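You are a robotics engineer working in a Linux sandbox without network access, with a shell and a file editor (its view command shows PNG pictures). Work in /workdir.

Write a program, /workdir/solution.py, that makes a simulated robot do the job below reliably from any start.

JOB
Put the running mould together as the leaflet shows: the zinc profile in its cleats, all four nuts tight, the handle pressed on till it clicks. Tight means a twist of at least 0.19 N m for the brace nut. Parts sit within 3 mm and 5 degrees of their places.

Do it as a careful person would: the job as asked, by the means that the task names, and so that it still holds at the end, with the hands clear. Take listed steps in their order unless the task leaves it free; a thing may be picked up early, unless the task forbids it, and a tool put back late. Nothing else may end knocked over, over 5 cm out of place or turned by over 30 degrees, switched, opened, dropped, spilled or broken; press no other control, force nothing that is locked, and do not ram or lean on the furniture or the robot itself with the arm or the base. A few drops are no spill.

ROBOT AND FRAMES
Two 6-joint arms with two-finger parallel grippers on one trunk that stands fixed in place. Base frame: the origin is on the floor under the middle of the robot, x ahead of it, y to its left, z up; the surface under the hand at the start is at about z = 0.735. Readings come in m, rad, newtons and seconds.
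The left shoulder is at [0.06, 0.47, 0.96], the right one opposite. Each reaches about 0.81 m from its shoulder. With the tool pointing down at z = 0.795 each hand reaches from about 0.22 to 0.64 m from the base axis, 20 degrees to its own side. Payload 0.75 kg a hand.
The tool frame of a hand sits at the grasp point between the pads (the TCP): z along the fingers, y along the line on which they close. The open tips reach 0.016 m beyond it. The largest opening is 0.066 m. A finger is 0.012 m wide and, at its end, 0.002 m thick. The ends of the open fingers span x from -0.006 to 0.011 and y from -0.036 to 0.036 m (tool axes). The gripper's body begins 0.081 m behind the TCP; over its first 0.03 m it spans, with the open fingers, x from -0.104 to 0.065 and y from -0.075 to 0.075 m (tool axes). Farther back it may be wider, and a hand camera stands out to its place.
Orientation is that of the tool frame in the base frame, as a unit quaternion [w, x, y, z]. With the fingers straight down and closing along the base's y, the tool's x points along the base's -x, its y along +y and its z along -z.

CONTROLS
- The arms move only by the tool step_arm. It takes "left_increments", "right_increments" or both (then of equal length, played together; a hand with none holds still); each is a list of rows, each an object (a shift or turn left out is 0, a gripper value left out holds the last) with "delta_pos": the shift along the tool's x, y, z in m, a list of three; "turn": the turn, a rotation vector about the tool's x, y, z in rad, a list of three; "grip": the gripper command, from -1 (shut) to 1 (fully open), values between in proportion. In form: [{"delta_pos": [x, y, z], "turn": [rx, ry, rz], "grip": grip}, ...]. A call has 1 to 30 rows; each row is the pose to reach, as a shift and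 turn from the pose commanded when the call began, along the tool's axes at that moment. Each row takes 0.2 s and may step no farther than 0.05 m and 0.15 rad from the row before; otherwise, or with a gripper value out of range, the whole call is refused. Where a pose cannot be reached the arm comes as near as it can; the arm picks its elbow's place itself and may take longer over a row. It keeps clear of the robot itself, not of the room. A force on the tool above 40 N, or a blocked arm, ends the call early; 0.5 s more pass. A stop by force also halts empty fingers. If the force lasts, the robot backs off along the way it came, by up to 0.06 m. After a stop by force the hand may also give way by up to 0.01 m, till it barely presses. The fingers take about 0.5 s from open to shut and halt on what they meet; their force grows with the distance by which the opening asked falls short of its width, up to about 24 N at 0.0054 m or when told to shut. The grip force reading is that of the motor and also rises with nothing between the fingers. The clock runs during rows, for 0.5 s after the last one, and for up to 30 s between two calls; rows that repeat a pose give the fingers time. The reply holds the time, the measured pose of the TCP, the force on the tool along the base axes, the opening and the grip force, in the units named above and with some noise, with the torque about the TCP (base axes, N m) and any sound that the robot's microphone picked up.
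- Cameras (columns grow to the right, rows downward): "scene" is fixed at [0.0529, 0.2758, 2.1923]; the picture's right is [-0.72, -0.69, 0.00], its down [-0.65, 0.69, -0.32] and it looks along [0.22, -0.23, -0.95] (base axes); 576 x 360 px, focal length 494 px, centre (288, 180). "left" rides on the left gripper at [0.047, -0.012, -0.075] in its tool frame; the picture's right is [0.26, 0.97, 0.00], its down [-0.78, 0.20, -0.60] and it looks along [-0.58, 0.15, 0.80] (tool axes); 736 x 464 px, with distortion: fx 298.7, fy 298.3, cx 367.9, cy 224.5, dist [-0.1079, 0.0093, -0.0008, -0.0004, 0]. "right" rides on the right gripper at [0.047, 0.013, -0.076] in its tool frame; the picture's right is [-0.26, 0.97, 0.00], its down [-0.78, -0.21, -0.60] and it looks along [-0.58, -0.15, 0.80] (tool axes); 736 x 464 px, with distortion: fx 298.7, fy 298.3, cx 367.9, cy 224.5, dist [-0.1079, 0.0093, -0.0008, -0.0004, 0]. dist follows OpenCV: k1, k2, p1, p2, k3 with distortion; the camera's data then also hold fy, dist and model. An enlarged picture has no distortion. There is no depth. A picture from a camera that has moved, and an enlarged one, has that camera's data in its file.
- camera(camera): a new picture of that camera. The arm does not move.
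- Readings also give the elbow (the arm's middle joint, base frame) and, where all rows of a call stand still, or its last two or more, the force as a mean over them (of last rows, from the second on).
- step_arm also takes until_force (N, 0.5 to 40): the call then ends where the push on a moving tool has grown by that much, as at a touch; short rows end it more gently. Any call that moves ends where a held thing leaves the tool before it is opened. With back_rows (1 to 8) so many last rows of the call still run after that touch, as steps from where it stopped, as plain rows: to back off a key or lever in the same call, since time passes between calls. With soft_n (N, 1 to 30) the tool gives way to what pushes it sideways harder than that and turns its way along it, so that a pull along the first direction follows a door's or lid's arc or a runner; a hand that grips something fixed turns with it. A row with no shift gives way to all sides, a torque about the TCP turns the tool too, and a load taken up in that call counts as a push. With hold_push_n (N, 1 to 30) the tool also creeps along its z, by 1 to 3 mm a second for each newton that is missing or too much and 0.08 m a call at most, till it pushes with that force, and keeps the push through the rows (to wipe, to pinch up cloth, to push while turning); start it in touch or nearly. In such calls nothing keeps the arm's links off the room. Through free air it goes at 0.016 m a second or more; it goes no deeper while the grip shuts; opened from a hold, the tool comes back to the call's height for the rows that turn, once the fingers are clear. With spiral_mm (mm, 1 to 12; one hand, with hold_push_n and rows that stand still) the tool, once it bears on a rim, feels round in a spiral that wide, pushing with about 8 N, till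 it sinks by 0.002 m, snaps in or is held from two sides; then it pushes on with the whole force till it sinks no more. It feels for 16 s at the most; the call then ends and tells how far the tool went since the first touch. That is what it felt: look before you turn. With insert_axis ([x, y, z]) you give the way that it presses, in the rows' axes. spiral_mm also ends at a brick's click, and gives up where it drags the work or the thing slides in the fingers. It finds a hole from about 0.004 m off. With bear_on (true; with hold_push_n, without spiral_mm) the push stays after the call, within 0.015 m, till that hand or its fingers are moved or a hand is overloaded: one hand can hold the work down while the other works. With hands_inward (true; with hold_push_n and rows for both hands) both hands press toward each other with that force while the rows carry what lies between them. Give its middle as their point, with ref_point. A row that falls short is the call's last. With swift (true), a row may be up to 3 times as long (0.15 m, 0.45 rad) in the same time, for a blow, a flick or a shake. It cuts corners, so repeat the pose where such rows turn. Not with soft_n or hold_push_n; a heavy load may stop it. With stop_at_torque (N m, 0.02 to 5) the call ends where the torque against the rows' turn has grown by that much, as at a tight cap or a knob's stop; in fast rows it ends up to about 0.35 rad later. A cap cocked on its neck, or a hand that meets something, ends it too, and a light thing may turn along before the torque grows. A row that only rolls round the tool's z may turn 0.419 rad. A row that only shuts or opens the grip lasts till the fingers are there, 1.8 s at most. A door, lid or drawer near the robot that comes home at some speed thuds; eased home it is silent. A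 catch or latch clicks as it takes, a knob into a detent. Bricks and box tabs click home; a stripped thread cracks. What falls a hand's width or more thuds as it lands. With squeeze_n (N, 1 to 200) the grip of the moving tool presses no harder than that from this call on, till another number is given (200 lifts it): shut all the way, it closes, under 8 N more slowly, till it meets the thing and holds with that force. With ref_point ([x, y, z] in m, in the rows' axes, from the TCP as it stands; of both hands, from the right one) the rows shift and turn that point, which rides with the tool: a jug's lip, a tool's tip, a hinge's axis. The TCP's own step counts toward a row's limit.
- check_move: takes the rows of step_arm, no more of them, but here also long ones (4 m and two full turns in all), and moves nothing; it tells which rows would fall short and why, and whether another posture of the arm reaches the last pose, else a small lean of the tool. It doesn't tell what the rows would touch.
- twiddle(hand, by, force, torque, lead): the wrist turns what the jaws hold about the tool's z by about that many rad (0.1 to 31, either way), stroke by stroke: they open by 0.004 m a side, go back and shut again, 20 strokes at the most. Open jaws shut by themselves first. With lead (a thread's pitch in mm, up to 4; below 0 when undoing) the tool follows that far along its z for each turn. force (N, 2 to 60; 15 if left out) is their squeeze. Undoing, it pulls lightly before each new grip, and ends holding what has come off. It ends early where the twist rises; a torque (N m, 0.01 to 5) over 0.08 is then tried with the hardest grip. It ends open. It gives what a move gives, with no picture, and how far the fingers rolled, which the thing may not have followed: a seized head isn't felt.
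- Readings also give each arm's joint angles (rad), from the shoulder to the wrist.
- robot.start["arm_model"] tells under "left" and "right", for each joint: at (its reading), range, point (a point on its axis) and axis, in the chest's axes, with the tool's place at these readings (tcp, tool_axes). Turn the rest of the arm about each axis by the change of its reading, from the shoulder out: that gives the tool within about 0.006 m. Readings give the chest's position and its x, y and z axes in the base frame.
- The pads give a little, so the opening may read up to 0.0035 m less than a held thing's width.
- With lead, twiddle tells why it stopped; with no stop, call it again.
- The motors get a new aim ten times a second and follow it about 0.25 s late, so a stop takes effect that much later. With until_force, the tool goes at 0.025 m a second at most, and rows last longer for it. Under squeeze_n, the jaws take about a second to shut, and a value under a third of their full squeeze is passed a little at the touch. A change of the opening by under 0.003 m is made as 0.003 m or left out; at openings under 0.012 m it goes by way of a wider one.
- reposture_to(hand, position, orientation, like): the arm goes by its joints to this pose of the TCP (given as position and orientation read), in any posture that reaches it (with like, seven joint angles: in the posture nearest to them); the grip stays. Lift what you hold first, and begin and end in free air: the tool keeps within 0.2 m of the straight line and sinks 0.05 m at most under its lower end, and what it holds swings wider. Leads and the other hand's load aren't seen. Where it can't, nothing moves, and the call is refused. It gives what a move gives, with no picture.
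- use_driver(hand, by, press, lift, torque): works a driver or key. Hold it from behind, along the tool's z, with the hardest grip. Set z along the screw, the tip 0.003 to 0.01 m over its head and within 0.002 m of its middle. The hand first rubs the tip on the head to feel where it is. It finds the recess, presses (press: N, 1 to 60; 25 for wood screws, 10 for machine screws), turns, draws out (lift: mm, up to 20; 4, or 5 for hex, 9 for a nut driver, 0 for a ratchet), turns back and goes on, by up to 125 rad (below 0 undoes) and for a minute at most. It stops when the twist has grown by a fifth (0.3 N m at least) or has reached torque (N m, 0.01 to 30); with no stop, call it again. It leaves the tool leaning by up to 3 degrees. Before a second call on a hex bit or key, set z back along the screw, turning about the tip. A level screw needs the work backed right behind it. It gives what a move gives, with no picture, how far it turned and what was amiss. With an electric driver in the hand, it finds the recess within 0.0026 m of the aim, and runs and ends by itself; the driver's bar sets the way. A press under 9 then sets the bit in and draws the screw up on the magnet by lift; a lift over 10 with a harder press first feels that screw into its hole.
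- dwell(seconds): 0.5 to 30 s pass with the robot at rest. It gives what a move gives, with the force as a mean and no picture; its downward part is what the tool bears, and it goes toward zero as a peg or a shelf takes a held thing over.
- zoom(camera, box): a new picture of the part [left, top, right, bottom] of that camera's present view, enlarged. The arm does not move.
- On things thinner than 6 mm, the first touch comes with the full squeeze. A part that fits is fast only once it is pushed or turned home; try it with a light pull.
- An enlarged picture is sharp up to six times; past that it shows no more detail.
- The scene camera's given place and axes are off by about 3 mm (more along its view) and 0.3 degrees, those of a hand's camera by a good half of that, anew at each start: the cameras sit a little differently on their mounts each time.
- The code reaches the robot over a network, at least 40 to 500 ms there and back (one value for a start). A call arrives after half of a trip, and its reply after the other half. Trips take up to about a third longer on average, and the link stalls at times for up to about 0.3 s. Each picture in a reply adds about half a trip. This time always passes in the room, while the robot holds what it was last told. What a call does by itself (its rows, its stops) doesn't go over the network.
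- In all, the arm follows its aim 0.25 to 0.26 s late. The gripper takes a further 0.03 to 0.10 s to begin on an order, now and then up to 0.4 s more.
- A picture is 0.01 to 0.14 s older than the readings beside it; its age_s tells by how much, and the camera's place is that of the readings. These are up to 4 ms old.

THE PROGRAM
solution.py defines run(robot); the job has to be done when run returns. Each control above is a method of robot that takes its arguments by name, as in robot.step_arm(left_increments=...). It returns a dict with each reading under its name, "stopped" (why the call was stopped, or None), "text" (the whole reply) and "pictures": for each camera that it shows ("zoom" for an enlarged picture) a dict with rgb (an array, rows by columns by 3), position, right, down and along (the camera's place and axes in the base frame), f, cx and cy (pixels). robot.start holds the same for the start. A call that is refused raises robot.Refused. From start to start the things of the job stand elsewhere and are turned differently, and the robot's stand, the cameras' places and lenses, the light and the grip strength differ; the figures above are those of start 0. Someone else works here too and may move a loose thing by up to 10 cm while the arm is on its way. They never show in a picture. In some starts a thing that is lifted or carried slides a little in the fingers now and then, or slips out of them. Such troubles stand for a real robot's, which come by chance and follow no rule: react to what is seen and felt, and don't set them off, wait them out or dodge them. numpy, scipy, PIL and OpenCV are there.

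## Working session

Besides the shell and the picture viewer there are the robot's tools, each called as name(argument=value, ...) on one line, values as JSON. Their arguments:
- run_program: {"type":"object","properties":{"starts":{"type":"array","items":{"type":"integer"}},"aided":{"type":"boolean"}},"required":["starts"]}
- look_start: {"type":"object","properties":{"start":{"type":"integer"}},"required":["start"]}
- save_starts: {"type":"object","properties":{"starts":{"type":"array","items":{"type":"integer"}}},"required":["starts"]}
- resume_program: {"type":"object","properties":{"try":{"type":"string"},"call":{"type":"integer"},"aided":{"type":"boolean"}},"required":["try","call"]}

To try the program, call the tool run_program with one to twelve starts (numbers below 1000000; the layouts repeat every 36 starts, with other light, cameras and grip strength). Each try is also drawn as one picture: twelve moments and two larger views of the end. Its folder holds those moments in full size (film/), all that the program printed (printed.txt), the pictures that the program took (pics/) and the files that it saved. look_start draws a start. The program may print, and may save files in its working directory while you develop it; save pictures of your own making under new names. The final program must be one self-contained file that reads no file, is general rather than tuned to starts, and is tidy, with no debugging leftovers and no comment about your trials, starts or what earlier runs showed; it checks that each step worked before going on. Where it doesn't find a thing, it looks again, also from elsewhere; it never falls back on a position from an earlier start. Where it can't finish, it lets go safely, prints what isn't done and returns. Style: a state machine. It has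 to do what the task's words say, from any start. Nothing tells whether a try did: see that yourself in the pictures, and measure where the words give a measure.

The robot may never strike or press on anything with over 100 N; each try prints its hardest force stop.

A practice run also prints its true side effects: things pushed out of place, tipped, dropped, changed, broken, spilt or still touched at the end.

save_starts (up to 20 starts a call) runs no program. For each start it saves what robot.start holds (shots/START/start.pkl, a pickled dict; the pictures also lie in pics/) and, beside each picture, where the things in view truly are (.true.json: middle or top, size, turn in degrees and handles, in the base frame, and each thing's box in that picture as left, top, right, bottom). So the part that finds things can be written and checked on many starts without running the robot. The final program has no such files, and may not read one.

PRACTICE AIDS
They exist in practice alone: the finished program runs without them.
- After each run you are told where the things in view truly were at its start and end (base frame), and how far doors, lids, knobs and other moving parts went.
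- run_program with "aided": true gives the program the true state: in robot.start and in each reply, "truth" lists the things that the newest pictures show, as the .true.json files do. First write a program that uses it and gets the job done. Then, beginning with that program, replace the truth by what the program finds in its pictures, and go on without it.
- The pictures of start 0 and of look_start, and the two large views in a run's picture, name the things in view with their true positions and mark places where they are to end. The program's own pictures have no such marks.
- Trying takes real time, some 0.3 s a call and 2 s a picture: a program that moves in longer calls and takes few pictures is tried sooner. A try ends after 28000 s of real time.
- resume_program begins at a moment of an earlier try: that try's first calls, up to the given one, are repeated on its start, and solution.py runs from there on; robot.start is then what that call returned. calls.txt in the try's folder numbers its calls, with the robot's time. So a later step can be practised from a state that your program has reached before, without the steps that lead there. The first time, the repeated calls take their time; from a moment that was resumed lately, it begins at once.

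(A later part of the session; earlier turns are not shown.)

```bash
cd /workdir; cat > tab.py <<'E'
import json,pickle,sys,numpy as np
for n in range(40):
    try: s=pickle.load(open(f'shots/{n}/start.pkl','rb'))
    except: continue
    T={}
    for c in ['scene','left','right']:
        for t in json.load(open(f'shots/{n}/pics/000_{c}.true.json'))['things']:
            T[(t['name'],tuple(t['centre']))]=t
    print('---',n,'scene',s['pictures']['scene']['position'],s['pictures']['scene']['f'],'chest',s['chest position'],s['chest axes'][0], 'L',s['left_position'],'R',s['right_position'])
    print('   '+'; '.join(f"{k[0][:8]} {k[1][0]:.3f},{k[1][1]:.3f},{k[1][2]:.3f} y{t['yaw']:.0f}"+(f" t{t['tilt']}" if t['tilt'] else '') for k,t in sorted(T.items())))
E
python3 tab.py
```

```text
--- 0 scene [0.0529 0.2758 2.1923] 494.5 chest [0.0, 0.0001, 0.9598] [1.0, -0.0002, 0.0] L [0.3158, 0.1611, 1.0465] R [0.3617, -0.2101, 1.0248]
   brace nu 0.231,-0.480,0.752 y125; brace nu 0.335,0.403,0.752 y45; brace nu 0.435,0.391,0.752 y-119; brace nu 0.491,-0.201,0.752 y-119; leaflet 0.742,-0.078,0.868 y-93; long bra 0.495,0.260,0.757 y-89; pillar 0.286,0.266,0.774 y-19; pillar 0.566,0.154,0.774 y8; red hand 0.358,-0.350,0.758 y2 t81; running  0.400,-0.040,0.749 y-90; short br 0.435,0.260,0.757 y-92; slipper 0.395,0.030,0.797 y-90; stock 0.486,-0.360,0.797 y-90; zinc pro 0.406,-0.335,0.795 y-90 t2
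--- 1 scene [ 0.2398 -0.3035  1.7857] 330.2 chest [0.0, -0.0001, 0.9599] [1.0, -0.0002, 0.0] L [0.3713, 0.1927, 1.0091] R [0.3245, -0.1416, 0.9943]
   brace nu 0.241,0.240,0.752 y-131; brace nu 0.244,-0.220,0.752 y-131; brace nu 0.381,-0.177,0.752 y117; brace nu 0.550,0.151,0.752 y-117; leaflet 0.735,-0.049,0.868 y-82; long bra 0.495,0.260,0.757 y-89; pillar 0.351,0.357,0.774 y-117; pillar 0.551,0.276,0.774 y-49; red hand 0.429,-0.228,0.758 y103 t81; running  0.400,-0.040,0.749 y-90; short br 0.435,0.260,0.757 y-92; slipper 0.395,0.030,0.797 y-90; stock 0.486,-0.360,0.797 y-90; zinc pro 0.406,-0.335,0.795 y-90 t2
--- 2 scene [-0.0369  0.2898  2.1512] 494.5 chest [-0.0001, -0.0, 0.9599] [1.0, -0.0002, 0.0] L [0.3518, 0.2254, 1.0656] R [0.2849, -0.0528, 1.0408]
   brace nu 0.233,0.231,0.752 y64; brace nu 0.261,0.086,0.752 y92; brace nu 0.316,-0.096,0.752 y157; brace nu 0.324,-0.018,0.752 y96; leaflet 0.714,0.167,0.868 y-96; long bra 0.495,0.410,0.757 y-89; pillar 0.288,0.243,0.774 y-34; pillar 0.545,0.383,0.774 y-79; red hand 0.404,-0.055,0.758 y170 t81; running  0.400,0.110,0.749 y-90; short br 0.435,0.410,0.757 y-92; slipper 0.395,0.180,0.797 y-90; stock 0.486,-0.210,0.797 y-90; zinc pro 0.406,-0.185,0.795 y-90 t2
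--- 3 scene [ 0.1467 -0.1591  1.8052] 376.3 chest [0.0001, -0.0001, 0.9599] [1.0, 0.0, 0.0] L [0.4391, 0.3049, 0.9867] R [0.3508, -0.0445, 0.9845]
   brace nu 0.260,0.406,0.746 y-86 t42; brace nu 0.402,-0.253,0.752 y-152; brace nu 0.425,0.341,0.752 y102; brace nu 0.516,0.006,0.752 y-11; leaflet 0.770,0.107,0.868 y-94; long bra 0.545,0.410,0.757 y-89; pillar 0.354,0.370,0.774 y66; pillar 0.583,0.299,0.774 y-14; red hand 0.364,-0.204,0.758 y170 t81; running  0.450,0.110,0.749 y-90; short br 0.485,0.410,0.757 y-92; slipper 0.445,0.180,0.797 y-90; stock 0.536,-0.210,0.797 y-90; zinc pro 0.456,-0.185,0.795 y-90 t2
--- 4 scene [-0.0469 -0.7361  1.9286] 494.5 chest [-0.0001, -0.0003, 0.9599] [1.0, -0.0002, 0.0] L [0.3264, 0.1374, 1.02] R [0.2663, -0.1152, 1.0857]
   brace nu 0.237,-0.333,0.752 y-88; brace nu 0.306,0.188,0.752 y67; brace nu 0.409,-0.147,0.752 y49; brace nu 0.419,0.429,0.752 y180; long bra 0.495,0.310,0.757 y-89; pillar 0.222,0.174,0.774 y136; pillar 0.343,0.437,0.774 y60; red hand 0.342,-0.284,0.758 y-112 t81; running  0.400,0.010,0.749 y-90; short br 0.435,0.310,0.757 y-92; slipper 0.395,0.080,0.797 y-90; stock 0.486,-0.310,0.797 y-90; zinc pro 0.406,-0.285,0.795 y-90 t2
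--- 5 scene [0.305  0.3443 1.8142] 364.6 chest [0.0, -0.0001, 0.9599] [1.0, -0.0002, 0.0] L [0.3174, 0.157, 1.0614] R [0.4013, -0.1165, 0.9615]
   brace nu 0.361,0.225,0.747 y-154 t55; brace nu 0.478,0.503,0.752 y39; brace nu 0.517,-0.105,0.752 y58; long bra 0.645,0.410,0.757 y-89; pillar 0.430,0.286,0.774 y123; pillar 0.532,0.276,0.774 y-36; red hand 0.456,-0.145,0.758 y-105 t81; running  0.550,0.110,0.749 y-90; short br 0.585,0.410,0.757 y-92; slipper 0.545,0.180,0.797 y-90; stock 0.636,-0.210,0.797 y-90; zinc pro 0.556,-0.185,0.795 y-90 t2
--- 6 scene [ 0.1164 -0.2796  1.7677] 444.6 chest [-0.0, -0.0001, 0.96] [1.0, -0.0002, 0.0] L [0.3267, 0.1378, 1.011] R [0.3296, -0.1285, 1.0417]
   brace nu 0.246,0.282,0.752 y71; brace nu 0.384,-0.124,0.752 y-58; brace nu 0.487,0.277,0.752 y-16; brace nu 0.497,-0.352,0.752 y81; leaflet 0.701,0.020,0.868 y-82; long bra 0.445,0.310,0.757 y-89; pillar 0.306,0.178,0.774 y154; pillar 0.328,0.273,0.774 y103; red hand 0.301,-0.200,0.758 y-174 t81; running  0.350,0.010,0.749 y-90; short br 0.385,0.310,0.757 y-92; slipper 0.345,0.080,0.797 y-90; stock 0.436,-0.310,0.797 y-90; zinc pro 0.356,-0.285,0.795 y-90 t2
--- 7 scene [ 0.2208 -0.2686  1.8454] 427.8 chest [-0.0, -0.0, 0.9599] [1.0, -0.0002, 0.0] L [0.3241, 0.1421, 1.0419] R [0.2617, -0.1249, 1.0915]
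   brace nu 0.317,0.370,0.752 y-134; brace nu 0.330,-0.215,0.752 y-178; brace nu 0.384,-0.184,0.752 y123; brace nu 0.481,0.126,0.752 y-66; long bra 0.545,0.260,0.757 y-89; pillar 0.324,0.138,0.774 y75; pillar 0.426,0.181,0.774 y-3; red hand 0.500,-0.175,0.758 y114 t81; running  0.450,-0.040,0.749 y-90; short br 0.485,0.260,0.757 y-92; slipper 0.445,0.030,0.797 y-90; stock 0.536,-0.360,0.797 y-90; zinc pro 0.456,-0.335,0.795 y-90 t2
--- 8 scene [ 0.0198 -0.2098  1.7961] 442.6 chest [0.0, -0.0, 0.9601] [1.0, 0.0, 0.0] L [0.3356, 0.1131, 1.011] R [0.3144, -0.1636, 1.0831]
   brace nu 0.270,-0.181,0.752 y18; brace nu 0.353,0.385,0.752 y-63; brace nu 0.368,-0.224,0.752 y-46; brace nu 0.520,0.105,0.752 y162; long bra 0.495,0.260,0.757 y-89; pillar 0.229,0.331,0.774 y-166; pillar 0.623,0.205,0.745 y87 t90; red hand 0.449,-0.172,0.758 y20 t81; running  0.400,-0.040,0.749 y-90; short br 0.435,0.260,0.757 y-92; slipper 0.395,0.030,0.797 y-90; stock 0.486,-0.360,0.797 y-90; zinc pro 0.406,-0.335,0.795 y-90 t2
--- 9 scene [ 0.0856 -0.3619  2.1379] 494.5 chest [-0.0001, -0.0001, 0.96] [1.0, -0.0002, 0.0] L [0.2643, 0.1198, 1.0867] R [0.3315, -0.1245, 1.0536]
   brace nu 0.293,-0.139,0.752 y93; brace nu 0.333,0.154,0.752 y65; brace nu 0.392,0.188,0.752 y-131; brace nu 0.403,-0.184,0.752 y138; long bra 0.545,0.260,0.757 y-89; pillar 0.413,0.386,0.774 y55; pillar 0.587,0.166,0.774 y131; red hand 0.408,-0.367,0.758 y-112 t81; running  0.450,-0.040,0.749 y-90; short br 0.485,0.260,0.757 y-92; slipper 0.445,0.030,0.797 y-90; stock 0.536,-0.360,0.797 y-90; zinc pro 0.456,-0.335,0.795 y-90 t2
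--- 10 scene [0.1204 0.0259 1.8428] 418.4 chest [0.0001, -0.0, 0.9599] [1.0, -0.0002, 0.0] L [0.2725, 0.1008, 1.0793] R [0.3502, -0.2285, 1.0756]
   brace nu 0.320,0.191,0.752 y177; brace nu 0.323,-0.232,0.752 y1; brace nu 0.330,-0.516,0.752 y150; brace nu 0.380,0.342,0.752 y-48; long bra 0.495,0.210,0.757 y-89; pillar 0.232,0.187,0.774 y110; pillar 0.316,0.088,0.774 y-165; red hand 0.374,-0.252,0.758 y57 t81; running  0.400,-0.090,0.749 y-90; short br 0.435,0.210,0.757 y-92; slipper 0.395,-0.020,0.797 y-90; stock 0.486,-0.410,0.797 y-90; zinc pro 0.406,-0.385,0.795 y-90 t2
--- 11 scene [ 0.1753 -0.3424  1.8387] 365.0 chest [0.0003, 0.0001, 0.9599] [1.0, -0.0002, 0.0] L [0.3234, 0.1436, 1.0135] R [0.3227, -0.1463, 1.0075]
   brace nu 0.297,-0.104,0.752 y80; brace nu 0.340,-0.293,0.752 y-167; brace nu 0.458,-0.147,0.752 y74; brace nu 0.488,0.341,0.752 y8; long bra 0.545,0.210,0.757 y-89; pillar 0.355,0.355,0.774 y90; pillar 0.475,0.096,0.774 y-161; red hand 0.546,-0.252,0.758 y-17 t81; running  0.450,-0.090,0.749 y-90; short br 0.485,0.210,0.757 y-92; slipper 0.445,-0.020,0.797 y-90; stock 0.536,-0.410,0.797 y-90; zinc pro 0.456,-0.385,0.795 y-90 t2
--- 12 scene [0.2881 0.1882 1.896 ] 418.8 chest [-0.0001, -0.0001, 0.96] [1.0, -0.0002, 0.0] L [0.3587, 0.215, 1.0465] R [0.3475, -0.0678, 1.017]
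   brace nu 0.368,0.068,0.752 y-170; brace nu 0.462,0.502,0.752 y40; brace nu 0.463,-0.159,0.752 y63; brace nu 0.649,-0.287,0.752 y178; long bra 0.595,0.360,0.757 y-89; pillar 0.387,0.193,0.774 y167; pillar 0.412,0.431,0.774 y-76; red hand 0.449,-0.073,0.758 y-17 t81; running  0.500,0.060,0.749 y-90; short br 0.535,0.360,0.757 y-92; slipper 0.495,0.130,0.797 y-90; stock 0.586,-0.260,0.797 y-90; zinc pro 0.506,-0.235,0.795 y-90 t2
--- 13 scene [ 0.1216 -0.2863  2.0966] 463.9 chest [-0.0, 0.0001, 0.9599] [1.0, -0.0002, 0.0] L [0.4681, 0.312, 0.9986] R [0.3328, -0.121, 1.0373]
   brace nu 0.406,-0.359,0.752 y-170; brace nu 0.418,0.189,0.752 y37; brace nu 0.487,0.441,0.752 y131; brace nu 0.542,-0.310,0.752 y174; leaflet 0.810,0.137,0.868 y-87; long bra 0.595,0.360,0.757 y-89; pillar 0.648,0.283,0.774 y78; pillar 0.673,0.357,0.774 y-72; red hand 0.473,-0.073,0.758 y-70 t81; running  0.500,0.060,0.749 y-90; short br 0.535,0.360,0.757 y-92; slipper 0.495,0.130,0.797 y-90; stock 0.586,-0.260,0.797 y-90; zinc pro 0.506,-0.235,0.795 y-90 t2
--- 14 scene [ 0.1573 -0.0478  1.8577] 456.9 chest [-0.0, -0.0, 0.96] [1.0, -0.0002, 0.0] L [0.4011, 0.3419, 1.0203] R [0.3532, -0.0022, 0.9595]
   brace nu 0.256,0.202,0.752 y39; brace nu 0.354,0.495,0.752 y-177; brace nu 0.359,-0.151,0.752 y8; brace nu 0.359,0.017,0.752 y-137; leaflet 0.715,-0.010,0.868 y-94; long bra 0.495,0.360,0.757 y-89; pillar 0.237,0.255,0.774 y37; pillar 0.295,0.437,0.774 y131; red hand 0.426,-0.104,0.758 y-40 t81; running  0.400,0.060,0.749 y-90; short br 0.435,0.360,0.757 y-92; slipper 0.395,0.130,0.797 y-90; stock 0.486,-0.260,0.797 y-90; zinc pro 0.406,-0.235,0.795 y-90 t2
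--- 15 scene [ 0.2464 -0.1296  1.8487] 337.7 chest [0.0001, -0.0, 0.9599] [1.0, 0.0, 0.0] L [0.3346, 0.2516, 1.0714] R [0.3504, -0.0473, 0.9608]
   brace nu 0.290,0.518,0.752 y77; brace nu 0.299,-0.242,0.752 y-12; brace nu 0.381,0.530,0.752 y22; brace nu 0.391,-0.173,0.752 y178; long bra 0.545,0.410,0.757 y-89; pillar 0.592,0.405,0.774 y124; pillar 0.608,0.468,0.774 y-5; red hand 0.488,-0.049,0.758 y-154 t81; running  0.450,0.110,0.749 y-90; short br 0.485,0.410,0.757 y-92; slipper 0.445,0.180,0.797 y-90; stock 0.536,-0.210,0.797 y-90; zinc pro 0.456,-0.185,0.795 y-90 t2
--- 16 scene [-0.01   -0.8645  1.4007] 467.4 chest [0.0, -0.0001, 0.96] [1.0, -0.0002, 0.0] L [0.336, 0.1119, 1.0444] R [0.344, -0.2377, 1.0472]
   brace nu 0.255,0.132,0.752 y-143; brace nu 0.259,0.055,0.752 y32; brace nu 0.340,-0.451,0.752 y142; brace nu 0.589,-0.436,0.747 y-78 t49; long bra 0.495,0.210,0.757 y-89; pillar 0.291,0.349,0.774 y39; pillar 0.337,0.348,0.774 y165; red hand 0.357,-0.312,0.758 y162 t81; running  0.400,-0.090,0.749 y-90; short br 0.435,0.210,0.757 y-92; slipper 0.395,-0.020,0.797 y-90; stock 0.486,-0.410,0.797 y-90; zinc pro 0.406,-0.385,0.795 y-90 t2
--- 17 scene [ 0.2051 -0.2413  1.8377] 332.4 chest [-0.0001, 0.0001, 0.96] [1.0, 0.0, 0.0] L [0.3182, 0.1557, 1.0637] R [0.339, -0.1015, 1.0328]
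   brace nu 0.274,0.457,0.752 y-156; brace nu 0.356,0.328,0.752 y-66; brace nu 0.390,-0.187,0.752 y5; brace nu 0.438,-0.436,0.752 y105; long bra 0.495,0.310,0.757 y-89; pillar 0.280,0.143,0.774 y176; pillar 0.346,0.215,0.774 y-165; red hand 0.290,-0.193,0.758 y165 t81; running  0.400,0.010,0.749 y-90; short br 0.435,0.310,0.757 y-92; slipper 0.395,0.080,0.797 y-90; stock 0.486,-0.310,0.797 y-90; zinc pro 0.406,-0.285,0.795 y-90 t2
--- 18 scene [ 0.135  -0.0546  1.8099] 410.3 chest [-0.0001, 0.0, 0.96] [1.0, 0.0, 0.0] L [0.289, 0.0237, 1.0558] R [0.3781, -0.3407, 1.0267]
   brace nu 0.281,0.080,0.752 y46; brace nu 0.484,-0.247,0.752 y28; brace nu 0.623,0.148,0.752 y-40; brace nu 0.645,-0.353,0.747 y98 t90; long bra 0.545,0.210,0.757 y-89; pillar 0.340,0.129,0.774 y80; pillar 0.499,-0.134,0.774 y-26; red hand 0.398,-0.270,0.758 y58 t81; running  0.450,-0.090,0.749 y-90; short br 0.485,0.210,0.757 y-92; slipper 0.445,-0.020,0.797 y-90; stock 0.536,-0.410,0.797 y-90; zinc pro 0.456,-0.385,0.795 y-90 t2
--- 19 scene [-0.2801 -0.7272  1.8441] 494.5 chest [0.0, 0.0001, 0.9599] [1.0, -0.0002, 0.0] L [0.3699, 0.1954, 1.0266] R [0.3373, -0.1072, 1.0058]
   brace nu 0.259,-0.371,0.752 y-26; brace nu 0.367,-0.265,0.752 y-58; brace nu 0.391,0.182,0.752 y-91; brace nu 0.544,0.279,0.752 y-139; leaflet 0.727,0.123,0.868 y-90; long bra 0.495,0.310,0.757 y-89; pillar 0.274,0.426,0.774 y57; red hand 0.347,-0.129,0.758 y-5 t81; running  0.400,0.010,0.749 y-90; short br 0.435,0.310,0.757 y-92; slipper 0.395,0.080,0.797 y-90; stock 0.486,-0.310,0.797 y-90; zinc pro 0.406,-0.285,0.795 y-90 t2
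--- 20 scene [ 0.088  -0.8283  1.1062] 494.5 chest [0.0, -0.0, 0.9599] [1.0, 0.0, 0.0] L [0.3518, 0.3343, 1.0035] R [0.2847, -0.0577, 1.0566]
   brace nu 0.317,0.459,0.752 y-31; brace nu 0.336,0.336,0.752 y-154; brace nu 0.358,-0.166,0.752 y124; brace nu 0.458,0.036,0.752 y-134; long bra 0.495,0.410,0.757 y-89; pillar 0.276,0.503,0.774 y78; pillar 0.579,0.278,0.774 y-108; red hand 0.359,-0.078,0.758 y-1 t81; running  0.400,0.110,0.749 y-90; short br 0.435,0.410,0.757 y-92; slipper 0.395,0.180,0.797 y-90; stock 0.486,-0.210,0.797 y-90; zinc pro 0.406,-0.185,0.795 y-90 t2
--- 21 scene [0.2827 0.2474 1.8479] 301.9 chest [0.0, 0.0, 0.9599] [1.0, -0.0002, 0.0] L [0.3583, 0.2165, 0.9953] R [0.2858, -0.0488, 1.0412]
   brace nu 0.394,-0.123,0.752 y-20; brace nu 0.435,-0.429,0.752 y164; brace nu 0.553,0.173,0.752 y35; brace nu 0.642,0.233,0.752 y-9; long bra 0.595,0.310,0.757 y-89; pillar 0.331,0.393,0.774 y46; pillar 0.450,0.404,0.774 y139; red hand 0.512,-0.122,0.758 y-68 t81; running  0.500,0.010,0.749 y-90; short br 0.535,0.310,0.757 y-92; slipper 0.495,0.080,0.797 y-90; stock 0.586,-0.310,0.797 y-90; zinc pro 0.506,-0.285,0.795 y-90 t2
--- 22 scene [ 0.2453 -0.156   1.8416] 423.7 chest [-0.0002, -0.0002, 0.9601] [1.0, -0.0002, 0.0] L [0.3441, 0.085, 1.0259] R [0.3078, -0.1754, 1.0597]
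   brace nu 0.431,0.115,0.752 y55; brace nu 0.470,-0.265,0.752 y-70; brace nu 0.542,0.145,0.752 y83; brace nu 0.590,-0.148,0.752 y-59; long bra 0.595,0.260,0.757 y-89; pillar 0.339,0.080,0.774 y-140; pillar 0.349,0.197,0.774 y142; red hand 0.507,-0.219,0.758 y88 t81; running  0.500,-0.040,0.749 y-90; short br 0.535,0.260,0.757 y-92; slipper 0.495,0.030,0.797 y-90; stock 0.586,-0.360,0.797 y-90; zinc pro 0.506,-0.335,0.795 y-90 t2
--- 23 scene [ 0.1481 -0.0695  1.7968] 398.7 chest [-0.0001, 0.0, 0.96] [1.0, -0.0002, 0.0] L [0.3783, 0.3074, 1.0674] R [0.2894, -0.0204, 1.0504]
   brace nu 0.221,0.280,0.752 y178; brace nu 0.235,-0.208,0.752 y-50; brace nu 0.481,-0.059,0.752 y91; brace nu 0.538,0.393,0.752 y179; long bra 0.495,0.410,0.757 y-89; pillar 0.349,0.367,0.774 y134; pillar 0.509,0.236,0.774 y33; red hand 0.419,-0.074,0.758 y-50 t81; running  0.400,0.110,0.749 y-90; short br 0.435,0.410,0.757 y-92; slipper 0.395,0.180,0.797 y-90; stock 0.486,-0.210,0.797 y-90; zinc pro 0.406,-0.185,0.795 y-90 t2
--- 24 scene [ 0.0229 -0.0608  1.8471] 431.4 chest [-0.0, -0.0001, 0.96] [1.0, -0.0002, 0.0] L [0.3594, 0.2144, 1.0373] R [0.2836, -0.0613, 1.0594]
   brace nu 0.200,-0.224,0.752 y-57; brace nu 0.238,0.188,0.752 y125; brace nu 0.310,-0.308,0.752 y-35; brace nu 0.324,0.177,0.752 y116; leaflet 0.709,0.098,0.868 y-93; long bra 0.445,0.310,0.757 y-89; pillar 0.309,0.459,0.774 y-72; pillar 0.496,0.311,0.774 y-131; red hand 0.314,-0.153,0.758 y-134 t81; running  0.350,0.010,0.749 y-90; short br 0.385,0.310,0.757 y-92; slipper 0.345,0.080,0.797 y-90; stock 0.436,-0.310,0.797 y-90; zinc pro 0.356,-0.285,0.795 y-90 t2
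--- 25 scene [ 0.0929 -0.078   2.1848] 494.5 chest [0.0001, 0.0, 0.9599] [1.0, -0.0002, 0.0] L [0.3259, 0.1388, 1.0368] R [0.3696, -0.1954, 1.0376]
   brace nu 0.427,-0.473,0.752 y35; brace nu 0.453,0.407,0.752 y81; brace nu 0.587,-0.188,0.752 y-77; brace nu 0.671,0.267,0.752 y69; long bra 0.595,0.260,0.757 y-89; pillar 0.447,-0.086,0.774 y-78; pillar 0.536,0.371,0.774 y-95; red hand 0.423,-0.234,0.758 y-49 t81; running  0.500,-0.040,0.749 y-90; short br 0.535,0.260,0.757 y-92; slipper 0.495,0.030,0.797 y-90; stock 0.586,-0.360,0.797 y-90; zinc pro 0.506,-0.335,0.795 y-90 t2
--- 26 scene [ 0.0399 -0.0567  2.194 ] 494.5 chest [0.0, 0.0004, 0.96] [1.0, -0.0002, 0.0] L [0.3373, 0.1081, 1.0427] R [0.3534, -0.2235, 1.0537]
   brace nu 0.275,0.189,0.752 y49; brace nu 0.414,-0.450,0.752 y-67; brace nu 0.471,-0.524,0.752 y-106; brace nu 0.604,0.064,0.752 y106; long bra 0.545,0.210,0.757 y-89; pillar 0.293,0.327,0.774 y12; pillar 0.396,0.339,0.774 y104; red hand 0.356,-0.257,0.758 y-127 t81; running  0.450,-0.090,0.749 y-90; short br 0.485,0.210,0.757 y-92; slipper 0.445,-0.020,0.797 y-90; stock 0.536,-0.410,0.797 y-90; zinc pro 0.456,-0.385,0.795 y-90 t2
--- 27 scene [ 0.0407 -0.0895  2.2089] 494.5 chest [0.0001, -0.0001, 0.96] [1.0, -0.0002, 0.0] L [0.335, 0.1148, 1.0347] R [0.349, -0.2312, 1.0385]
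   brace nu 0.290,-0.419,0.752 y39; brace nu 0.294,-0.094,0.752 y-162; brace nu 0.306,0.351,0.752 y32; brace nu 0.392,-0.166,0.752 y31; long bra 0.495,0.210,0.757 y-89; pillar 0.269,0.130,0.774 y177; pillar 0.540,0.255,0.774 y-60; red hand 0.343,-0.266,0.758 y159 t81; running  0.400,-0.090,0.749 y-90; short br 0.435,0.210,0.757 y-92; slipper 0.395,-0.020,0.797 y-90; stock 0.486,-0.410,0.797 y-90; zinc pro 0.406,-0.385,0.795 y-90 t2
--- 28 scene [0.0179 0.0444 1.8911] 404.3 chest [-0.0, 0.0001, 0.96] [1.0, -0.0002, 0.0] L [0.4116, 0.4085, 1.0144] R [0.3536, -0.0021, 0.9606]
   brace nu 0.222,-0.101,0.752 y177; brace nu 0.248,0.352,0.752 y-175; brace nu 0.251,0.549,0.752 y-113; brace nu 0.310,-0.150,0.752 y-23; leaflet 0.750,0.144,0.868 y-101; long bra 0.495,0.410,0.757 y-89; pillar 0.317,0.306,0.774 y120; pillar 0.629,0.430,0.745 y90 t90; red hand 0.390,-0.042,0.758 y-14 t81; running  0.400,0.110,0.749 y-90; short br 0.435,0.410,0.757 y-92; slipper 0.395,0.180,0.797 y-90; stock 0.486,-0.210,0.797 y-90; zinc pro 0.406,-0.185,0.795 y-90 t2
--- 29 scene [0.2724 0.1362 1.8715] 479.0 chest [-0.0001, 0.0001, 0.9599] [1.0, 0.0, 0.0] L [0.3304, 0.1282, 1.0301] R [0.3333, -0.1207, 1.033]
   brace nu 0.334,0.352,0.752 y-64; brace nu 0.339,0.269,0.752 y77; brace nu 0.465,-0.104,0.752 y112; brace nu 0.496,-0.184,0.752 y55; long bra 0.595,0.310,0.757 y-89; pillar 0.342,0.228,0.774 y-78; pillar 0.465,0.214,0.774 y54; red hand 0.434,-0.300,0.758 y-31 t81; running  0.500,0.010,0.749 y-90; short br 0.535,0.310,0.757 y-92; slipper 0.495,0.080,0.797 y-90; stock 0.586,-0.310,0.797 y-90; zinc pro 0.506,-0.285,0.795 y-90 t2
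--- 30 scene [-0.0611 -0.7674  1.3015] 480.9 chest [0.0001, -0.0001, 0.96] [1.0, -0.0002, 0.0] L [0.3472, 0.0676, 0.9609] R [0.403, -0.2408, 0.9902]
   brace nu 0.334,0.419,0.745 y114 t16; brace nu 0.345,0.365,0.752 y148; brace nu 0.350,-0.387,0.752 y-27; leaflet 0.714,-0.110,0.868 y-91; long bra 0.495,0.260,0.757 y-89; pillar 0.317,-0.099,0.774 y165; pillar 0.563,0.240,0.774 y-155; red hand 0.296,-0.188,0.758 y113 t81; running  0.400,-0.040,0.749 y-90; short br 0.435,0.260,0.757 y-92; slipper 0.395,0.030,0.797 y-90; stock 0.486,-0.360,0.797 y-90; zinc pro 0.406,-0.335,0.795 y-90 t2
--- 31 scene [-0.0472 -0.0696  2.1352] 494.5 chest [0.0001, 0.0002, 0.96] [1.0, -0.0002, 0.0] L [0.3324, 0.1223, 0.9985] R [0.3722, -0.1893, 0.9911]
   brace nu 0.312,0.145,0.747 y144 t51; brace nu 0.421,0.194,0.752 y-7; brace nu 0.447,-0.429,0.752 y-17; brace nu 0.466,-0.129,0.752 y147; long bra 0.595,0.310,0.757 y-89; pillar 0.358,0.227,0.774 y103; pillar 0.369,0.021,0.774 y28; red hand 0.396,-0.132,0.758 y-132 t81; running  0.500,0.010,0.749 y-90; short br 0.535,0.310,0.757 y-92; slipper 0.495,0.080,0.797 y-90; stock 0.586,-0.310,0.797 y-90; zinc pro 0.506,-0.285,0.795 y-90 t2
--- 32 scene [ 0.0976 -0.1345  1.8461] 438.0 chest [0.0, -0.0001, 0.9602] [1.0, -0.0002, 0.0] L [0.3278, 0.134, 1.0041] R [0.2644, -0.1188, 1.0787]
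   brace nu 0.303,0.372,0.752 y-147; brace nu 0.351,0.185,0.752 y102; brace nu 0.435,-0.231,0.752 y-180; brace nu 0.652,-0.347,0.747 y-82 t90; long bra 0.545,0.260,0.757 y-89; pillar 0.322,-0.029,0.774 y12; pillar 0.341,0.458,0.745 y-3 t90; red hand 0.406,-0.377,0.758 y117 t81; running  0.450,-0.040,0.749 y-90; short br 0.485,0.260,0.757 y-92; slipper 0.445,0.030,0.797 y-90; stock 0.536,-0.360,0.797 y-90; zinc pro 0.456,-0.335,0.795 y-90 t2
--- 33 scene [ 0.2714 -0.1258  1.814 ] 412.5 chest [-0.0001, -0.0001, 0.96] [1.0, -0.0002, 0.0] L [0.3465, 0.0735, 1.0127] R [0.3459, -0.236, 1.0659]
   brace nu 0.340,0.186,0.752 y-108; brace nu 0.456,-0.155,0.752 y57; brace nu 0.541,-0.407,0.752 y-3; brace nu 0.689,0.189,0.747 y-151 t52; long bra 0.595,0.210,0.757 y-89; pillar 0.411,0.038,0.774 y41; pillar 0.419,0.306,0.774 y-12; red hand 0.486,-0.256,0.758 y-82 t81; running  0.500,-0.090,0.749 y-90; short br 0.535,0.210,0.757 y-92; slipper 0.495,-0.020,0.797 y-90; stock 0.586,-0.410,0.797 y-90; zinc pro 0.506,-0.385,0.795 y-90 t2
--- 34 scene [0.0254 0.1951 1.7946] 352.7 chest [-0.0, 0.0002, 0.9598] [1.0, -0.0002, 0.0] L [0.3689, 0.1971, 0.9975] R [0.392, -0.1451, 0.9614]
   brace nu 0.209,-0.323,0.752 y-41; brace nu 0.307,-0.332,0.752 y135; brace nu 0.529,0.314,0.752 y-122; leaflet 0.692,0.018,0.868 y-89; long bra 0.445,0.310,0.757 y-89; pillar 0.239,0.230,0.774 y-23; pillar 0.277,0.377,0.774 y-170; red hand 0.268,-0.148,0.758 y-69 t81; running  0.350,0.010,0.749 y-90; short br 0.385,0.310,0.757 y-92; slipper 0.345,0.080,0.797 y-90; stock 0.436,-0.310,0.797 y-90; zinc pro 0.356,-0.285,0.795 y-90 t2
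--- 35 scene [0.2216 0.2015 1.8191] 355.9 chest [0.0001, -0.0003, 0.96] [1.0, -0.0002, 0.0] L [0.334, 0.1187, 0.988] R [0.3561, -0.2197, 1.0623]
   brace nu 0.330,0.059,0.752 y-116; brace nu 0.459,-0.122,0.752 y49; brace nu 0.539,-0.315,0.752 y-54; brace nu 0.696,0.240,0.747 y94 t90; long bra 0.595,0.260,0.757 y-89; pillar 0.346,0.179,0.774 y12; pillar 0.408,0.313,0.774 y38; red hand 0.605,-0.212,0.758 y38 t81; running  0.500,-0.040,0.749 y-90; short br 0.535,0.260,0.757 y-92; slipper 0.495,0.030,0.797 y-90; stock 0.586,-0.360,0.797 y-90; zinc pro 0.506,-0.335,0.795 y-90 t2
--- 36 scene [ 0.0115 -0.2138  1.8351] 464.7 chest [0.0001, 0.0001, 0.9599] [1.0, -0.0002, 0.0] L [0.3236, 0.1442, 1.0144] R [0.2647, -0.1191, 1.0798]
   brace nu 0.231,-0.480,0.752 y125; brace nu 0.335,0.403,0.752 y45; brace nu 0.435,0.391,0.752 y-119; brace nu 0.491,-0.201,0.752 y-119; long bra 0.495,0.260,0.757 y-89; pillar 0.286,0.266,0.774 y-19; pillar 0.566,0.154,0.774 y8; red hand 0.358,-0.350,0.758 y2 t81; running  0.400,-0.040,0.749 y-90; short br 0.435,0.260,0.757 y-92; slipper 0.395,0.030,0.797 y-90; stock 0.486,-0.360,0.797 y-90; zinc pro 0.406,-0.335,0.795 y-90 t2
--- 37 scene [ 0.1395 -0.2167  1.7828] 403.3 chest [-0.0002, -0.0001, 0.9601] [1.0, 0.0, 0.0] L [0.3732, 0.1889, 0.9846] R [0.3791, -0.1768, 1.007]
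   brace nu 0.241,0.240,0.752 y-131; brace nu 0.244,-0.220,0.752 y-131; brace nu 0.381,-0.177,0.752 y117; brace nu 0.550,0.151,0.752 y-117; leaflet 0.735,-0.049,0.868 y-82; long bra 0.495,0.260,0.757 y-89; pillar 0.351,0.357,0.774 y-117; pillar 0.551,0.276,0.774 y-49; red hand 0.429,-0.228,0.758 y103 t81; running  0.400,-0.040,0.749 y-90; short br 0.435,0.260,0.757 y-92; slipper 0.395,0.030,0.797 y-90; stock 0.486,-0.360,0.797 y-90; zinc pro 0.406,-0.335,0.795 y-90 t2
--- 38 scene [-0.1064 -0.2112  2.1054] 494.5 chest [0.0001, 0.0, 0.9599] [1.0, 0.0, 0.0] L [0.3843, 0.3424, 1.0844] R [0.3469, -0.0703, 1.0331]
   brace nu 0.233,0.231,0.752 y64; brace nu 0.261,0.086,0.752 y92; brace nu 0.316,-0.096,0.752 y157; brace nu 0.324,-0.018,0.752 y97; long bra 0.495,0.410,0.757 y-89; pillar 0.288,0.243,0.774 y-34; pillar 0.545,0.383,0.774 y-79; red hand 0.404,-0.055,0.758 y170 t81; running  0.400,0.110,0.749 y-90; short br 0.435,0.410,0.757 y-92; slipper 0.395,0.180,0.797 y-90; stock 0.486,-0.210,0.797 y-90; zinc pro 0.406,-0.185,0.795 y-90 t2
--- 39 scene [ 0.1663 -0.1727  1.8054] 382.9 chest [-0.0, -0.0, 0.9601] [1.0, -0.0002, 0.0] L [0.3608, 0.2119, 1.0458] R [0.2864, -0.0451, 1.0514]
   brace nu 0.260,0.406,0.746 y-86 t42; brace nu 0.402,-0.253,0.752 y-152; brace nu 0.425,0.341,0.752 y102; brace nu 0.516,0.006,0.752 y-11; long bra 0.545,0.410,0.757 y-89; pillar 0.354,0.370,0.774 y66; pillar 0.583,0.299,0.774 y-14; red hand 0.364,-0.204,0.758 y170 t81; running  0.450,0.110,0.749 y-90; short br 0.485,0.410,0.757 y-92; slipper 0.445,0.180,0.797 y-90; stock 0.536,-0.210,0.797 y-90; zinc pro 0.456,-0.185,0.795 y-90 t2
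```

```bash
cd /workdir; mkdir -p dev; cat > dev/base.py <<'E'
import numpy as np, cv2
from scipy.spatial.transform import Rotation as Rot
def q2R(q): return Rot.from_quat([q[1],q[2],q[3],q[0]]).as_matrix()
def R2q(R):
    q=Rot.from_matrix(R).as_quat(); return [float(q[3]),float(q[0]),float(q[1]),float(q[2])]
DOWN=np.array([[-1,0,0],[0,1,0],[0,0,-1.]])
def Rz(a): return Rot.from_euler('z',a,degrees=True).as_matrix()
def Ry(a): return Rot.from_euler('y',a,degrees=True).as_matrix()
def Rx(a): return Rot.from_euler('x',a,degrees=True).as_matrix()
class Arm:
    def __init__(s,robot,side):
        s.r=robot; s.side=side
        s.p=np.array(robot.start[side+'_position']); s.R=q2R(robot.start[side+'_orientation'])
    def move(s,p,R=None,grip=None,step=0.04,astep=0.14,hold=0,**kw):
        p=np.array(p,float); R=s.R if R is None else R
        while True:
            d=s.R.T@(p-s.p); rv=Rot.from_matrix(s.R.T@R).as_rotvec()
            n=int(max(1,np.ceil(np.linalg.norm(d)/step),np.ceil(np.linalg.norm(rv)/astep)))
            m=min(n,30-hold)
            rows=[dict(delta_pos=(d*(i+1)/n).tolist(),turn=(rv*(i+1)/n).tolist()) for i in range(m)]
            rows+=[dict(rows[-1]) for _ in range(hold)]
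            if grip is not None:
                for r in rows: r['grip']=grip
            out=s.r.step_arm(**{s.side+'_increments':rows},**kw)
            s.p=s.p+s.R@(d*m/n); s.R=s.R@Rot.from_rotvec(rv*m/n).as_matrix()
            if m==n or out['stopped']: return out
E
cat dev/base.py > solution.py; cat >> solution.py <<'E'
def run(robot):
    L=Arm(robot,'left'); R=Arm(robot,'right')
    o=robot.zoom(camera='scene',box=[120,10,280,175]); print(o['text'])
    o=R.move([0.36,-0.10,1.0],Ry(-20)@DOWN); print(o['text']); print(o.keys(), o['pictures'].keys())
    o=R.move([0.50,-0.09,0.96],Ry(-30)@DOWN); print(o['text'])
    o=robot.camera(camera='right'); print(o['text'])
E
```

```text
(no output)
```

run_program(starts=[0])

```text
start 0: the program ran to its end; ended at 4 s after 4 calls; force stops 0; side effects: none; picture: runs/004_start0/film.png
truly, at the start (base frame, m): stock middle [0.486, -0.36, 0.797], turned -90.0 degrees; zinc profile middle [0.406, -0.335, 0.795], turned -90.0 degrees; pillar middle [0.566, 0.154, 0.774], turned 8.0 degrees; long brace middle [0.495, 0.26, 0.757], turned -89.0 degrees; pillar middle [0.286, 0.266, 0.774], turned -19.0 degrees; short brace middle [0.435, 0.26, 0.757], turned -92.0 degrees; brace nut middle [0.335, 0.403, 0.752], turned 45.0 degrees; brace nut middle [0.435, 0.391, 0.752], turned -119.0 degrees; brace nut middle [0.491, -0.201, 0.752], turned -119.0 degrees; brace nut middle [0.231, -0.48, 0.752], turned 125.0 degrees; red handle middle [0.358, -0.35, 0.758], turned 2.0 degrees; slipper middle [0.395, 0.03, 0.797], turned -90.0 degrees; running mould work board middle [0.4, -0.04, 0.749], turned -90.0 degrees; leaflet middle [0.742, -0.078, 0.868], turned -93.0 degrees
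truly, at the end (base frame, m): stock middle [0.486, -0.36, 0.797], turned -90.0 degrees; zinc profile middle [0.406, -0.335, 0.795], turned -90.0 degrees; pillar middle [0.566, 0.154, 0.774], turned 8.0 degrees; long brace middle [0.495, 0.26, 0.757], turned -89.0 degrees; pillar middle [0.286, 0.266, 0.774], turned -19.0 degrees; short brace middle [0.435, 0.26, 0.757], turned -92.0 degrees; brace nut middle [0.335, 0.403, 0.752], turned 45.0 degrees; brace nut middle [0.435, 0.391, 0.752], turned -119.0 degrees; brace nut middle [0.491, -0.201, 0.752], turned -119.0 degrees; brace nut middle [0.231, -0.48, 0.752], turned 125.0 degrees; red handle middle [0.358, -0.35, 0.758], turned 2.0 degrees; running mould work board middle [0.4, -0.04, 0.749], turned -90.0 degrees; slipper middle [0.395, 0.03, 0.797], turned -90.0 degrees; leaflet middle [0.742, -0.078, 0.868], turned -93.0 degrees
2.18 times; it has an f, cx and cy of its own
time: 1.8
left_position: [0.3158, 0.1612, 1.0465]
left_orientation: [-0.004, 0.0, 1.0, 0.004]
left_wrist_force: [-0.3, 0.6, -1.4]
left_moment: [-0.08, -0.02, 0.01]
left_width: 0.066
left_grasp_force: 0.0
left_joint angles: [0.88, 0.148, 0.0, 1.428, 0.0, 1.578, 0.878]
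left_elbow: [0.126, 0.3899, 1.248]
right_position: [0.357, -0.105, 1.0028]
right_orientation: [0.171, 0.001, 0.985, 0.0]
right_wrist_force: [-3.8, -7.7, -2.1]
right_moment: [-0.16, 0.13, -0.06]
right_width: 0.066
right_grasp_force: 0.1
right_joint angles: [1.009, 0.26, 0.0, 1.457, -0.305, 1.251, 1.082]
right_elbow: [0.132, -0.356, 1.2351]
right joints allow a turn about the tool's z of: [1.92, -4.014]
chest position: [0.0, 0.0001, 0.9598]
chest axes: [[1.0, 0.0, 0.0], [0.0, 1.0, 0.0], [0.0, 0.0, 1.0]]
dict_keys(['stopped', 'text', 'time', 'left_position', 'left_orientation', 'left_wrist_force', 'left_moment', 'left_width', 'left_grasp_force', 'left_joint angles', 'left_elbow', 'right_position', 'right_orientation', 'right_wrist_force', 'right_moment', 'right_width', 'right_grasp_force', 'right_joint angles', 'right_elbow', "right joints allow a turn about the tool's z of", 'chest position', 'chest axes', 'pictures']) dict_keys([])
time: 3.4
left_position: [0.3158, 0.1612, 1.0465]
left_orientation: [-0.004, 0.0, 1.0, 0.004]
left_wrist_force: [0.1, 0.3, -0.9]
left_moment: [-0.07, 0.0, 0.04]
left_width: 0.066
left_grasp_force: 0.1
left_joint angles: [0.88, 0.15, 0.0, 1.428, 0.0, 1.578, 0.878]
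left_elbow: [0.126, 0.3899, 1.248]
right_position: [0.4967, -0.0908, 0.9612]
right_orientation: [0.257, -0.001, 0.966, -0.001]
right_wrist_force: [-6.9, -7.6, -0.5]
right_moment: [-0.07, 0.13, -0.11]
right_width: 0.066
right_grasp_force: 0.1
right_joint angles: [0.843, 0.567, 0.0, 1.159, -0.431, 1.094, 0.981]
right_elbow: [0.2, -0.312, 1.181]
right joints allow a turn about the tool's z of: [2.094, -4.014]
chest position: [0.0, 0.0001, 0.9598]
chest axes: [[1.0, 0.0, 0.0], [0.0, 1.0, 0.0], [0.0, 0.0, 1.0]]
taken
```

```bash
cd /workdir; ls -R runs/004_start0; cat runs/004_start0/calls.txt; cat runs/004_start0/printed.txt | head -5
```

```text
runs/004_start0:
calls.txt
film
film.png
pics
printed.txt
solution.py

runs/004_start0/film:
00_0s.png
01_0s.png
02_0s.png
03_0s.png
04_0s.png
05_0s.png
06_4s.png
07_4s.png
08_4s.png
09_4s.png
10_4s.png
11_4s.png

runs/004_start0/pics:
000_left.json
000_left.png
000_right.json
000_right.png
000_scene.json
000_scene.png
001_zoom.json
001_zoom.png
004_right.json
004_right.png
1 0.2 s zoom
2 1.8 s step_arm
3 3.4 s step_arm
4 3.8 s camera
2.18 times; it has an f, cx and cy of its own
time: 1.8
left_position: [0.3158, 0.1612, 1.0465]
left_orientation: [-0.004, 0.0, 1.0, 0.004]
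left_wrist_force: [-0.3, 0.6, -1.4]
```

View /workdir/runs/004_start0/film.png

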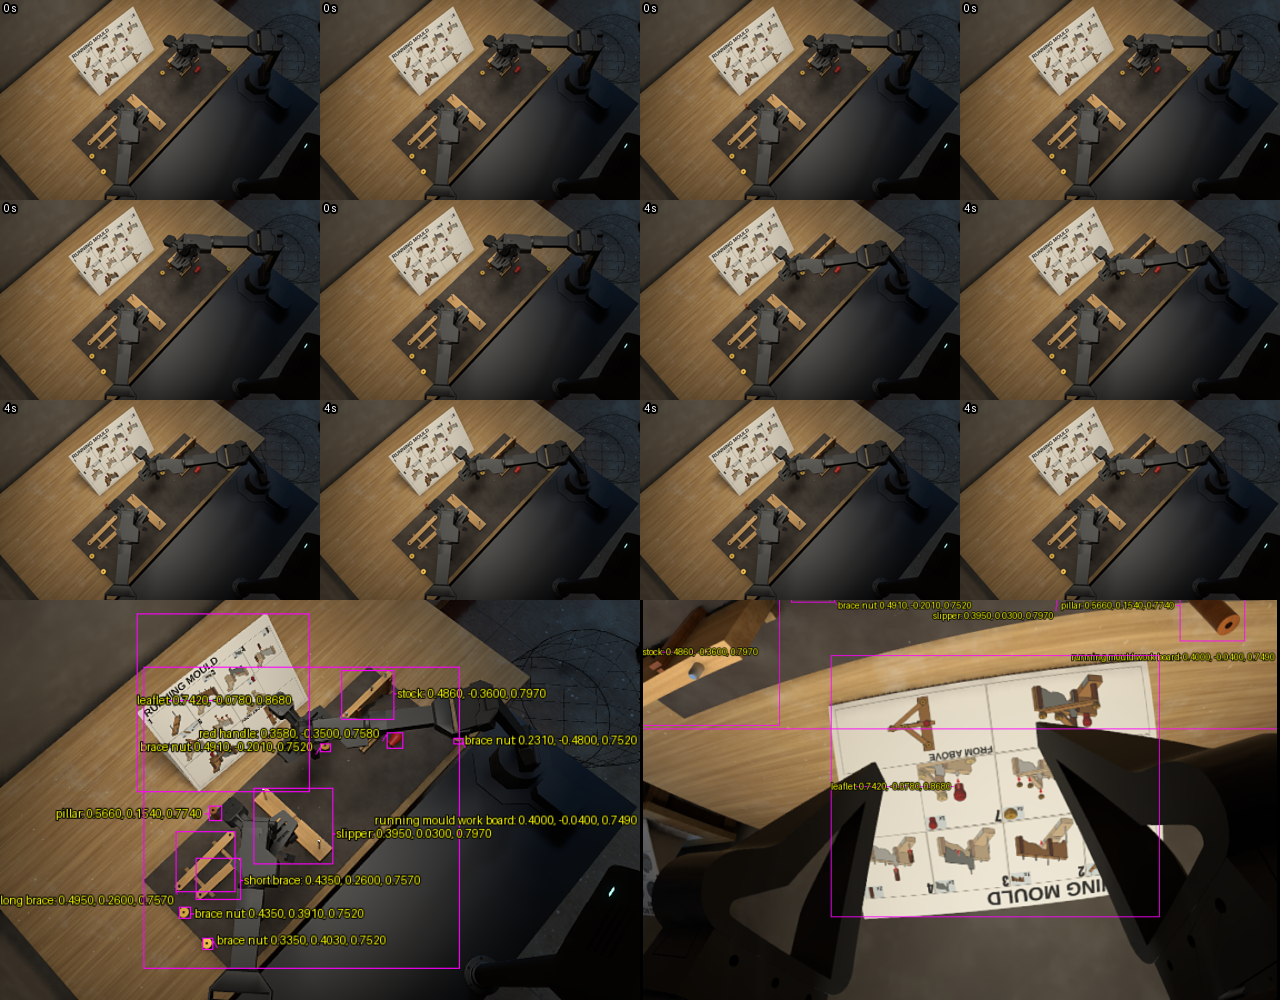

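```bash
cd /workdir; cat dev/base.py > solution.py; cat >> solution.py <<'E'
def proj(pic,P):
    d=np.array(P)-pic['position']
    x,y=d@pic['right']/(d@pic['along']),d@pic['down']/(d@pic['along'])
    if 'dist' in pic:
        k=pic['dist']; r2=x*x+y*y; s=1+k[0]*r2+k[1]*r2*r2; x,y=x*s,y*s
    return pic['f']*x+pic['cx'],pic['f']*y+pic['cy']
def run(robot):
    L=Arm(robot,'left'); R=Arm(robot,'right')
    L.move([0.3,0.4,1.05])
    o=R.move([0.46,-0.09,1.03],Rz(5)@Ry(-38)@DOWN); print(o['text'])
    o=robot.camera(camera='right'); print(o['text'])
    pic=o['pictures']['right']
    u,v=proj(pic,[0.742,-0.078,0.868]); print(u,v)
    for du in (-140,-45,50,145):
        for dv in (-75,0,75):
            b=[u+du-65,max(0,v+dv-45),u+du+65,max(0,v+dv-45)+90]
            o=robot.zoom(camera='right',box=[int(x) for x in b]); print(o['text'])
E
```

```text
(no output)
```

run_program(starts=[0], aided=true)

```text
start 0: the program ran to its end; ended at 10 s after 15 calls; force stops 0; side effects: none; picture: runs/005_start0/film.png
truly, at the start (base frame, m): stock middle [0.486, -0.36, 0.797], turned -90.0 degrees; zinc profile middle [0.406, -0.335, 0.795], turned -90.0 degrees; pillar middle [0.566, 0.154, 0.774], turned 8.0 degrees; long brace middle [0.495, 0.26, 0.757], turned -89.0 degrees; pillar middle [0.286, 0.266, 0.774], turned -19.0 degrees; short brace middle [0.435, 0.26, 0.757], turned -92.0 degrees; brace nut middle [0.335, 0.403, 0.752], turned 45.0 degrees; brace nut middle [0.435, 0.391, 0.752], turned -119.0 degrees; brace nut middle [0.491, -0.201, 0.752], turned -119.0 degrees; brace nut middle [0.231, -0.48, 0.752], turned 125.0 degrees; red handle middle [0.358, -0.35, 0.758], turned 2.0 degrees; slipper middle [0.395, 0.03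, 0.797], turned -90.0 degrees; running mould work board middle [0.4, -0.04, 0.749], turned -90.0 degrees; leaflet middle [0.742, -0.078, 0.868], turned -93.0 degrees
truly, at the end (base frame, m): stock middle [0.486, -0.36, 0.797], turned -90.0 degrees; zinc profile middle [0.406, -0.335, 0.795], turned -90.0 degrees; pillar middle [0.566, 0.154, 0.774], turned 8.0 degrees; long brace middle [0.495, 0.26, 0.757], turned -89.0 degrees; pillar middle [0.286, 0.266, 0.774], turned -19.0 degrees; short brace middle [0.435, 0.26, 0.757], turned -92.0 degrees; brace nut middle [0.335, 0.403, 0.752], turned 45.0 degrees; brace nut middle [0.435, 0.391, 0.752], turned -119.0 degrees; brace nut middle [0.491, -0.201, 0.752], turned -119.0 degrees; brace nut middle [0.231, -0.48, 0.752], turned 125.0 degrees; red handle middle [0.358, -0.35, 0.758], turned 2.0 degrees; running mould work board middle [0.4, -0.04, 0.749], turned -90.0 degrees; slipper middle [0.395, 0.03, 0.797], turned -90.0 degrees; leaflet middle [0.742, -0.078, 0.868], turned -93.0 degrees
time: 3.8
left_position: [0.3015, 0.3982, 1.0493]
left_orientation: [-0.007, 0.0, 1.0, 0.002]
left_wrist_force: [6.4, -1.9, 1.9]
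left_moment: [-0.02, -0.18, 0.04]
left_width: 0.066
left_grasp_force: 0.0
left_joint angles: [0.288, -0.344, 0.0, 1.958, 0.0, 1.541, 0.288]
left_elbow: [0.017, 0.483, 1.2631]
right_position: [0.4586, -0.0936, 1.0298]
right_orientation: [0.32, -0.039, 0.946, 0.012]
right_wrist_force: [-5.6, -8.0, -2.9]
right_moment: [-0.12, 0.14, -0.11]
right_width: 0.066
right_grasp_force: 0.0
right_joint angles: [0.923, 0.361, 0.0, 1.312, -0.546, 1.066, 1.011]
right_elbow: [0.158, -0.3411, 1.2199]
right joints allow a turn about the tool's z of: [1.92, -4.014]
chest position: [0.0, 0.0001, 0.9598]
chest axes: [[1.0, 0.0, 0.0], [0.0, 1.0, 0.0], [0.0, 0.0, 1.0]]
taken
385.84943676420215 159.9841377975606
4.29 times; it has an f, cx and cy of its own
4.75 times; it has an f, cx and cy of its own
4.87 times; it has an f, cx and cy of its own
4.63 times; it has an f, cx and cy of its own
4.97 times; it has an f, cx and cy of its own
5.04 times; it has an f, cx and cy of its own
4.50 times; it has an f, cx and cy of its own
4.88 times; it has an f, cx and cy of its own
4.98 times; it has an f, cx and cy of its own
4.09 times; it has an f, cx and cy of its own
4.61 times; it has an f, cx and cy of its own
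4.74 times; it has an f, cx and cy of its own
```

```bash
cd /workdir; ls runs/005_start0/pics; cat runs/005_start0/pics/008_zoom.json; python3 -c "
import cv2,glob,numpy as np
fs=sorted(glob.glob('runs/005_start0/pics/*zoom.png'))
im=[cv2.imread(f)[::-1,::-1] for f in fs]
print([i.shape for i in im])
H=max(i.shape[0] for i in im);W=max(i.shape[1] for i in im)
im=[cv2.copyMakeBorder(i,0,H-i.shape[0],0,W-i.shape[1],0) for i in im]
cols=[np.vstack(im[3*k:3*k+3][::-1]) for k in range(4)][::-1]
cv2.imwrite('pics/leafA.png',np.hstack(cols[:2]));cv2.imwrite('pics/leafB.png',np.hstack(cols[2:]))
"
```

```text
000_left.json
000_left.png
000_right.json
000_right.png
000_scene.json
000_scene.png
003_right.json
003_right.png
004_zoom.json
004_zoom.png
005_zoom.json
005_zoom.png
007_zoom.json
007_zoom.png
008_zoom.json
008_zoom.png
009_zoom.json
009_zoom.png
010_zoom.json
010_zoom.png
011_zoom.json
011_zoom.png
012_zoom.json
012_zoom.png
013_zoom.json
013_zoom.png
014_zoom.json
014_zoom.png
015_zoom.json
015_zoom.png
016_zoom.json
016_zoom.png
{"position": [0.3755, -0.0877, 1.0612], "right": [0.1193, 0.9809, 0.154], "down": [0.2631, -0.1808, 0.9477], "along": [0.9574, -0.0726, -0.2797], "f": 1382.7, "cx": 505.1, "cy": 908.7, "age_s": 0.102}[(461, 736, 3), (461, 736, 3), (461, 736, 3), (461, 736, 3), (461, 736, 3), (461, 736, 3), (461, 736, 3), (461, 736, 3), (461, 736, 3), (461, 736, 3), (461, 736, 3), (461, 736, 3)]
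```

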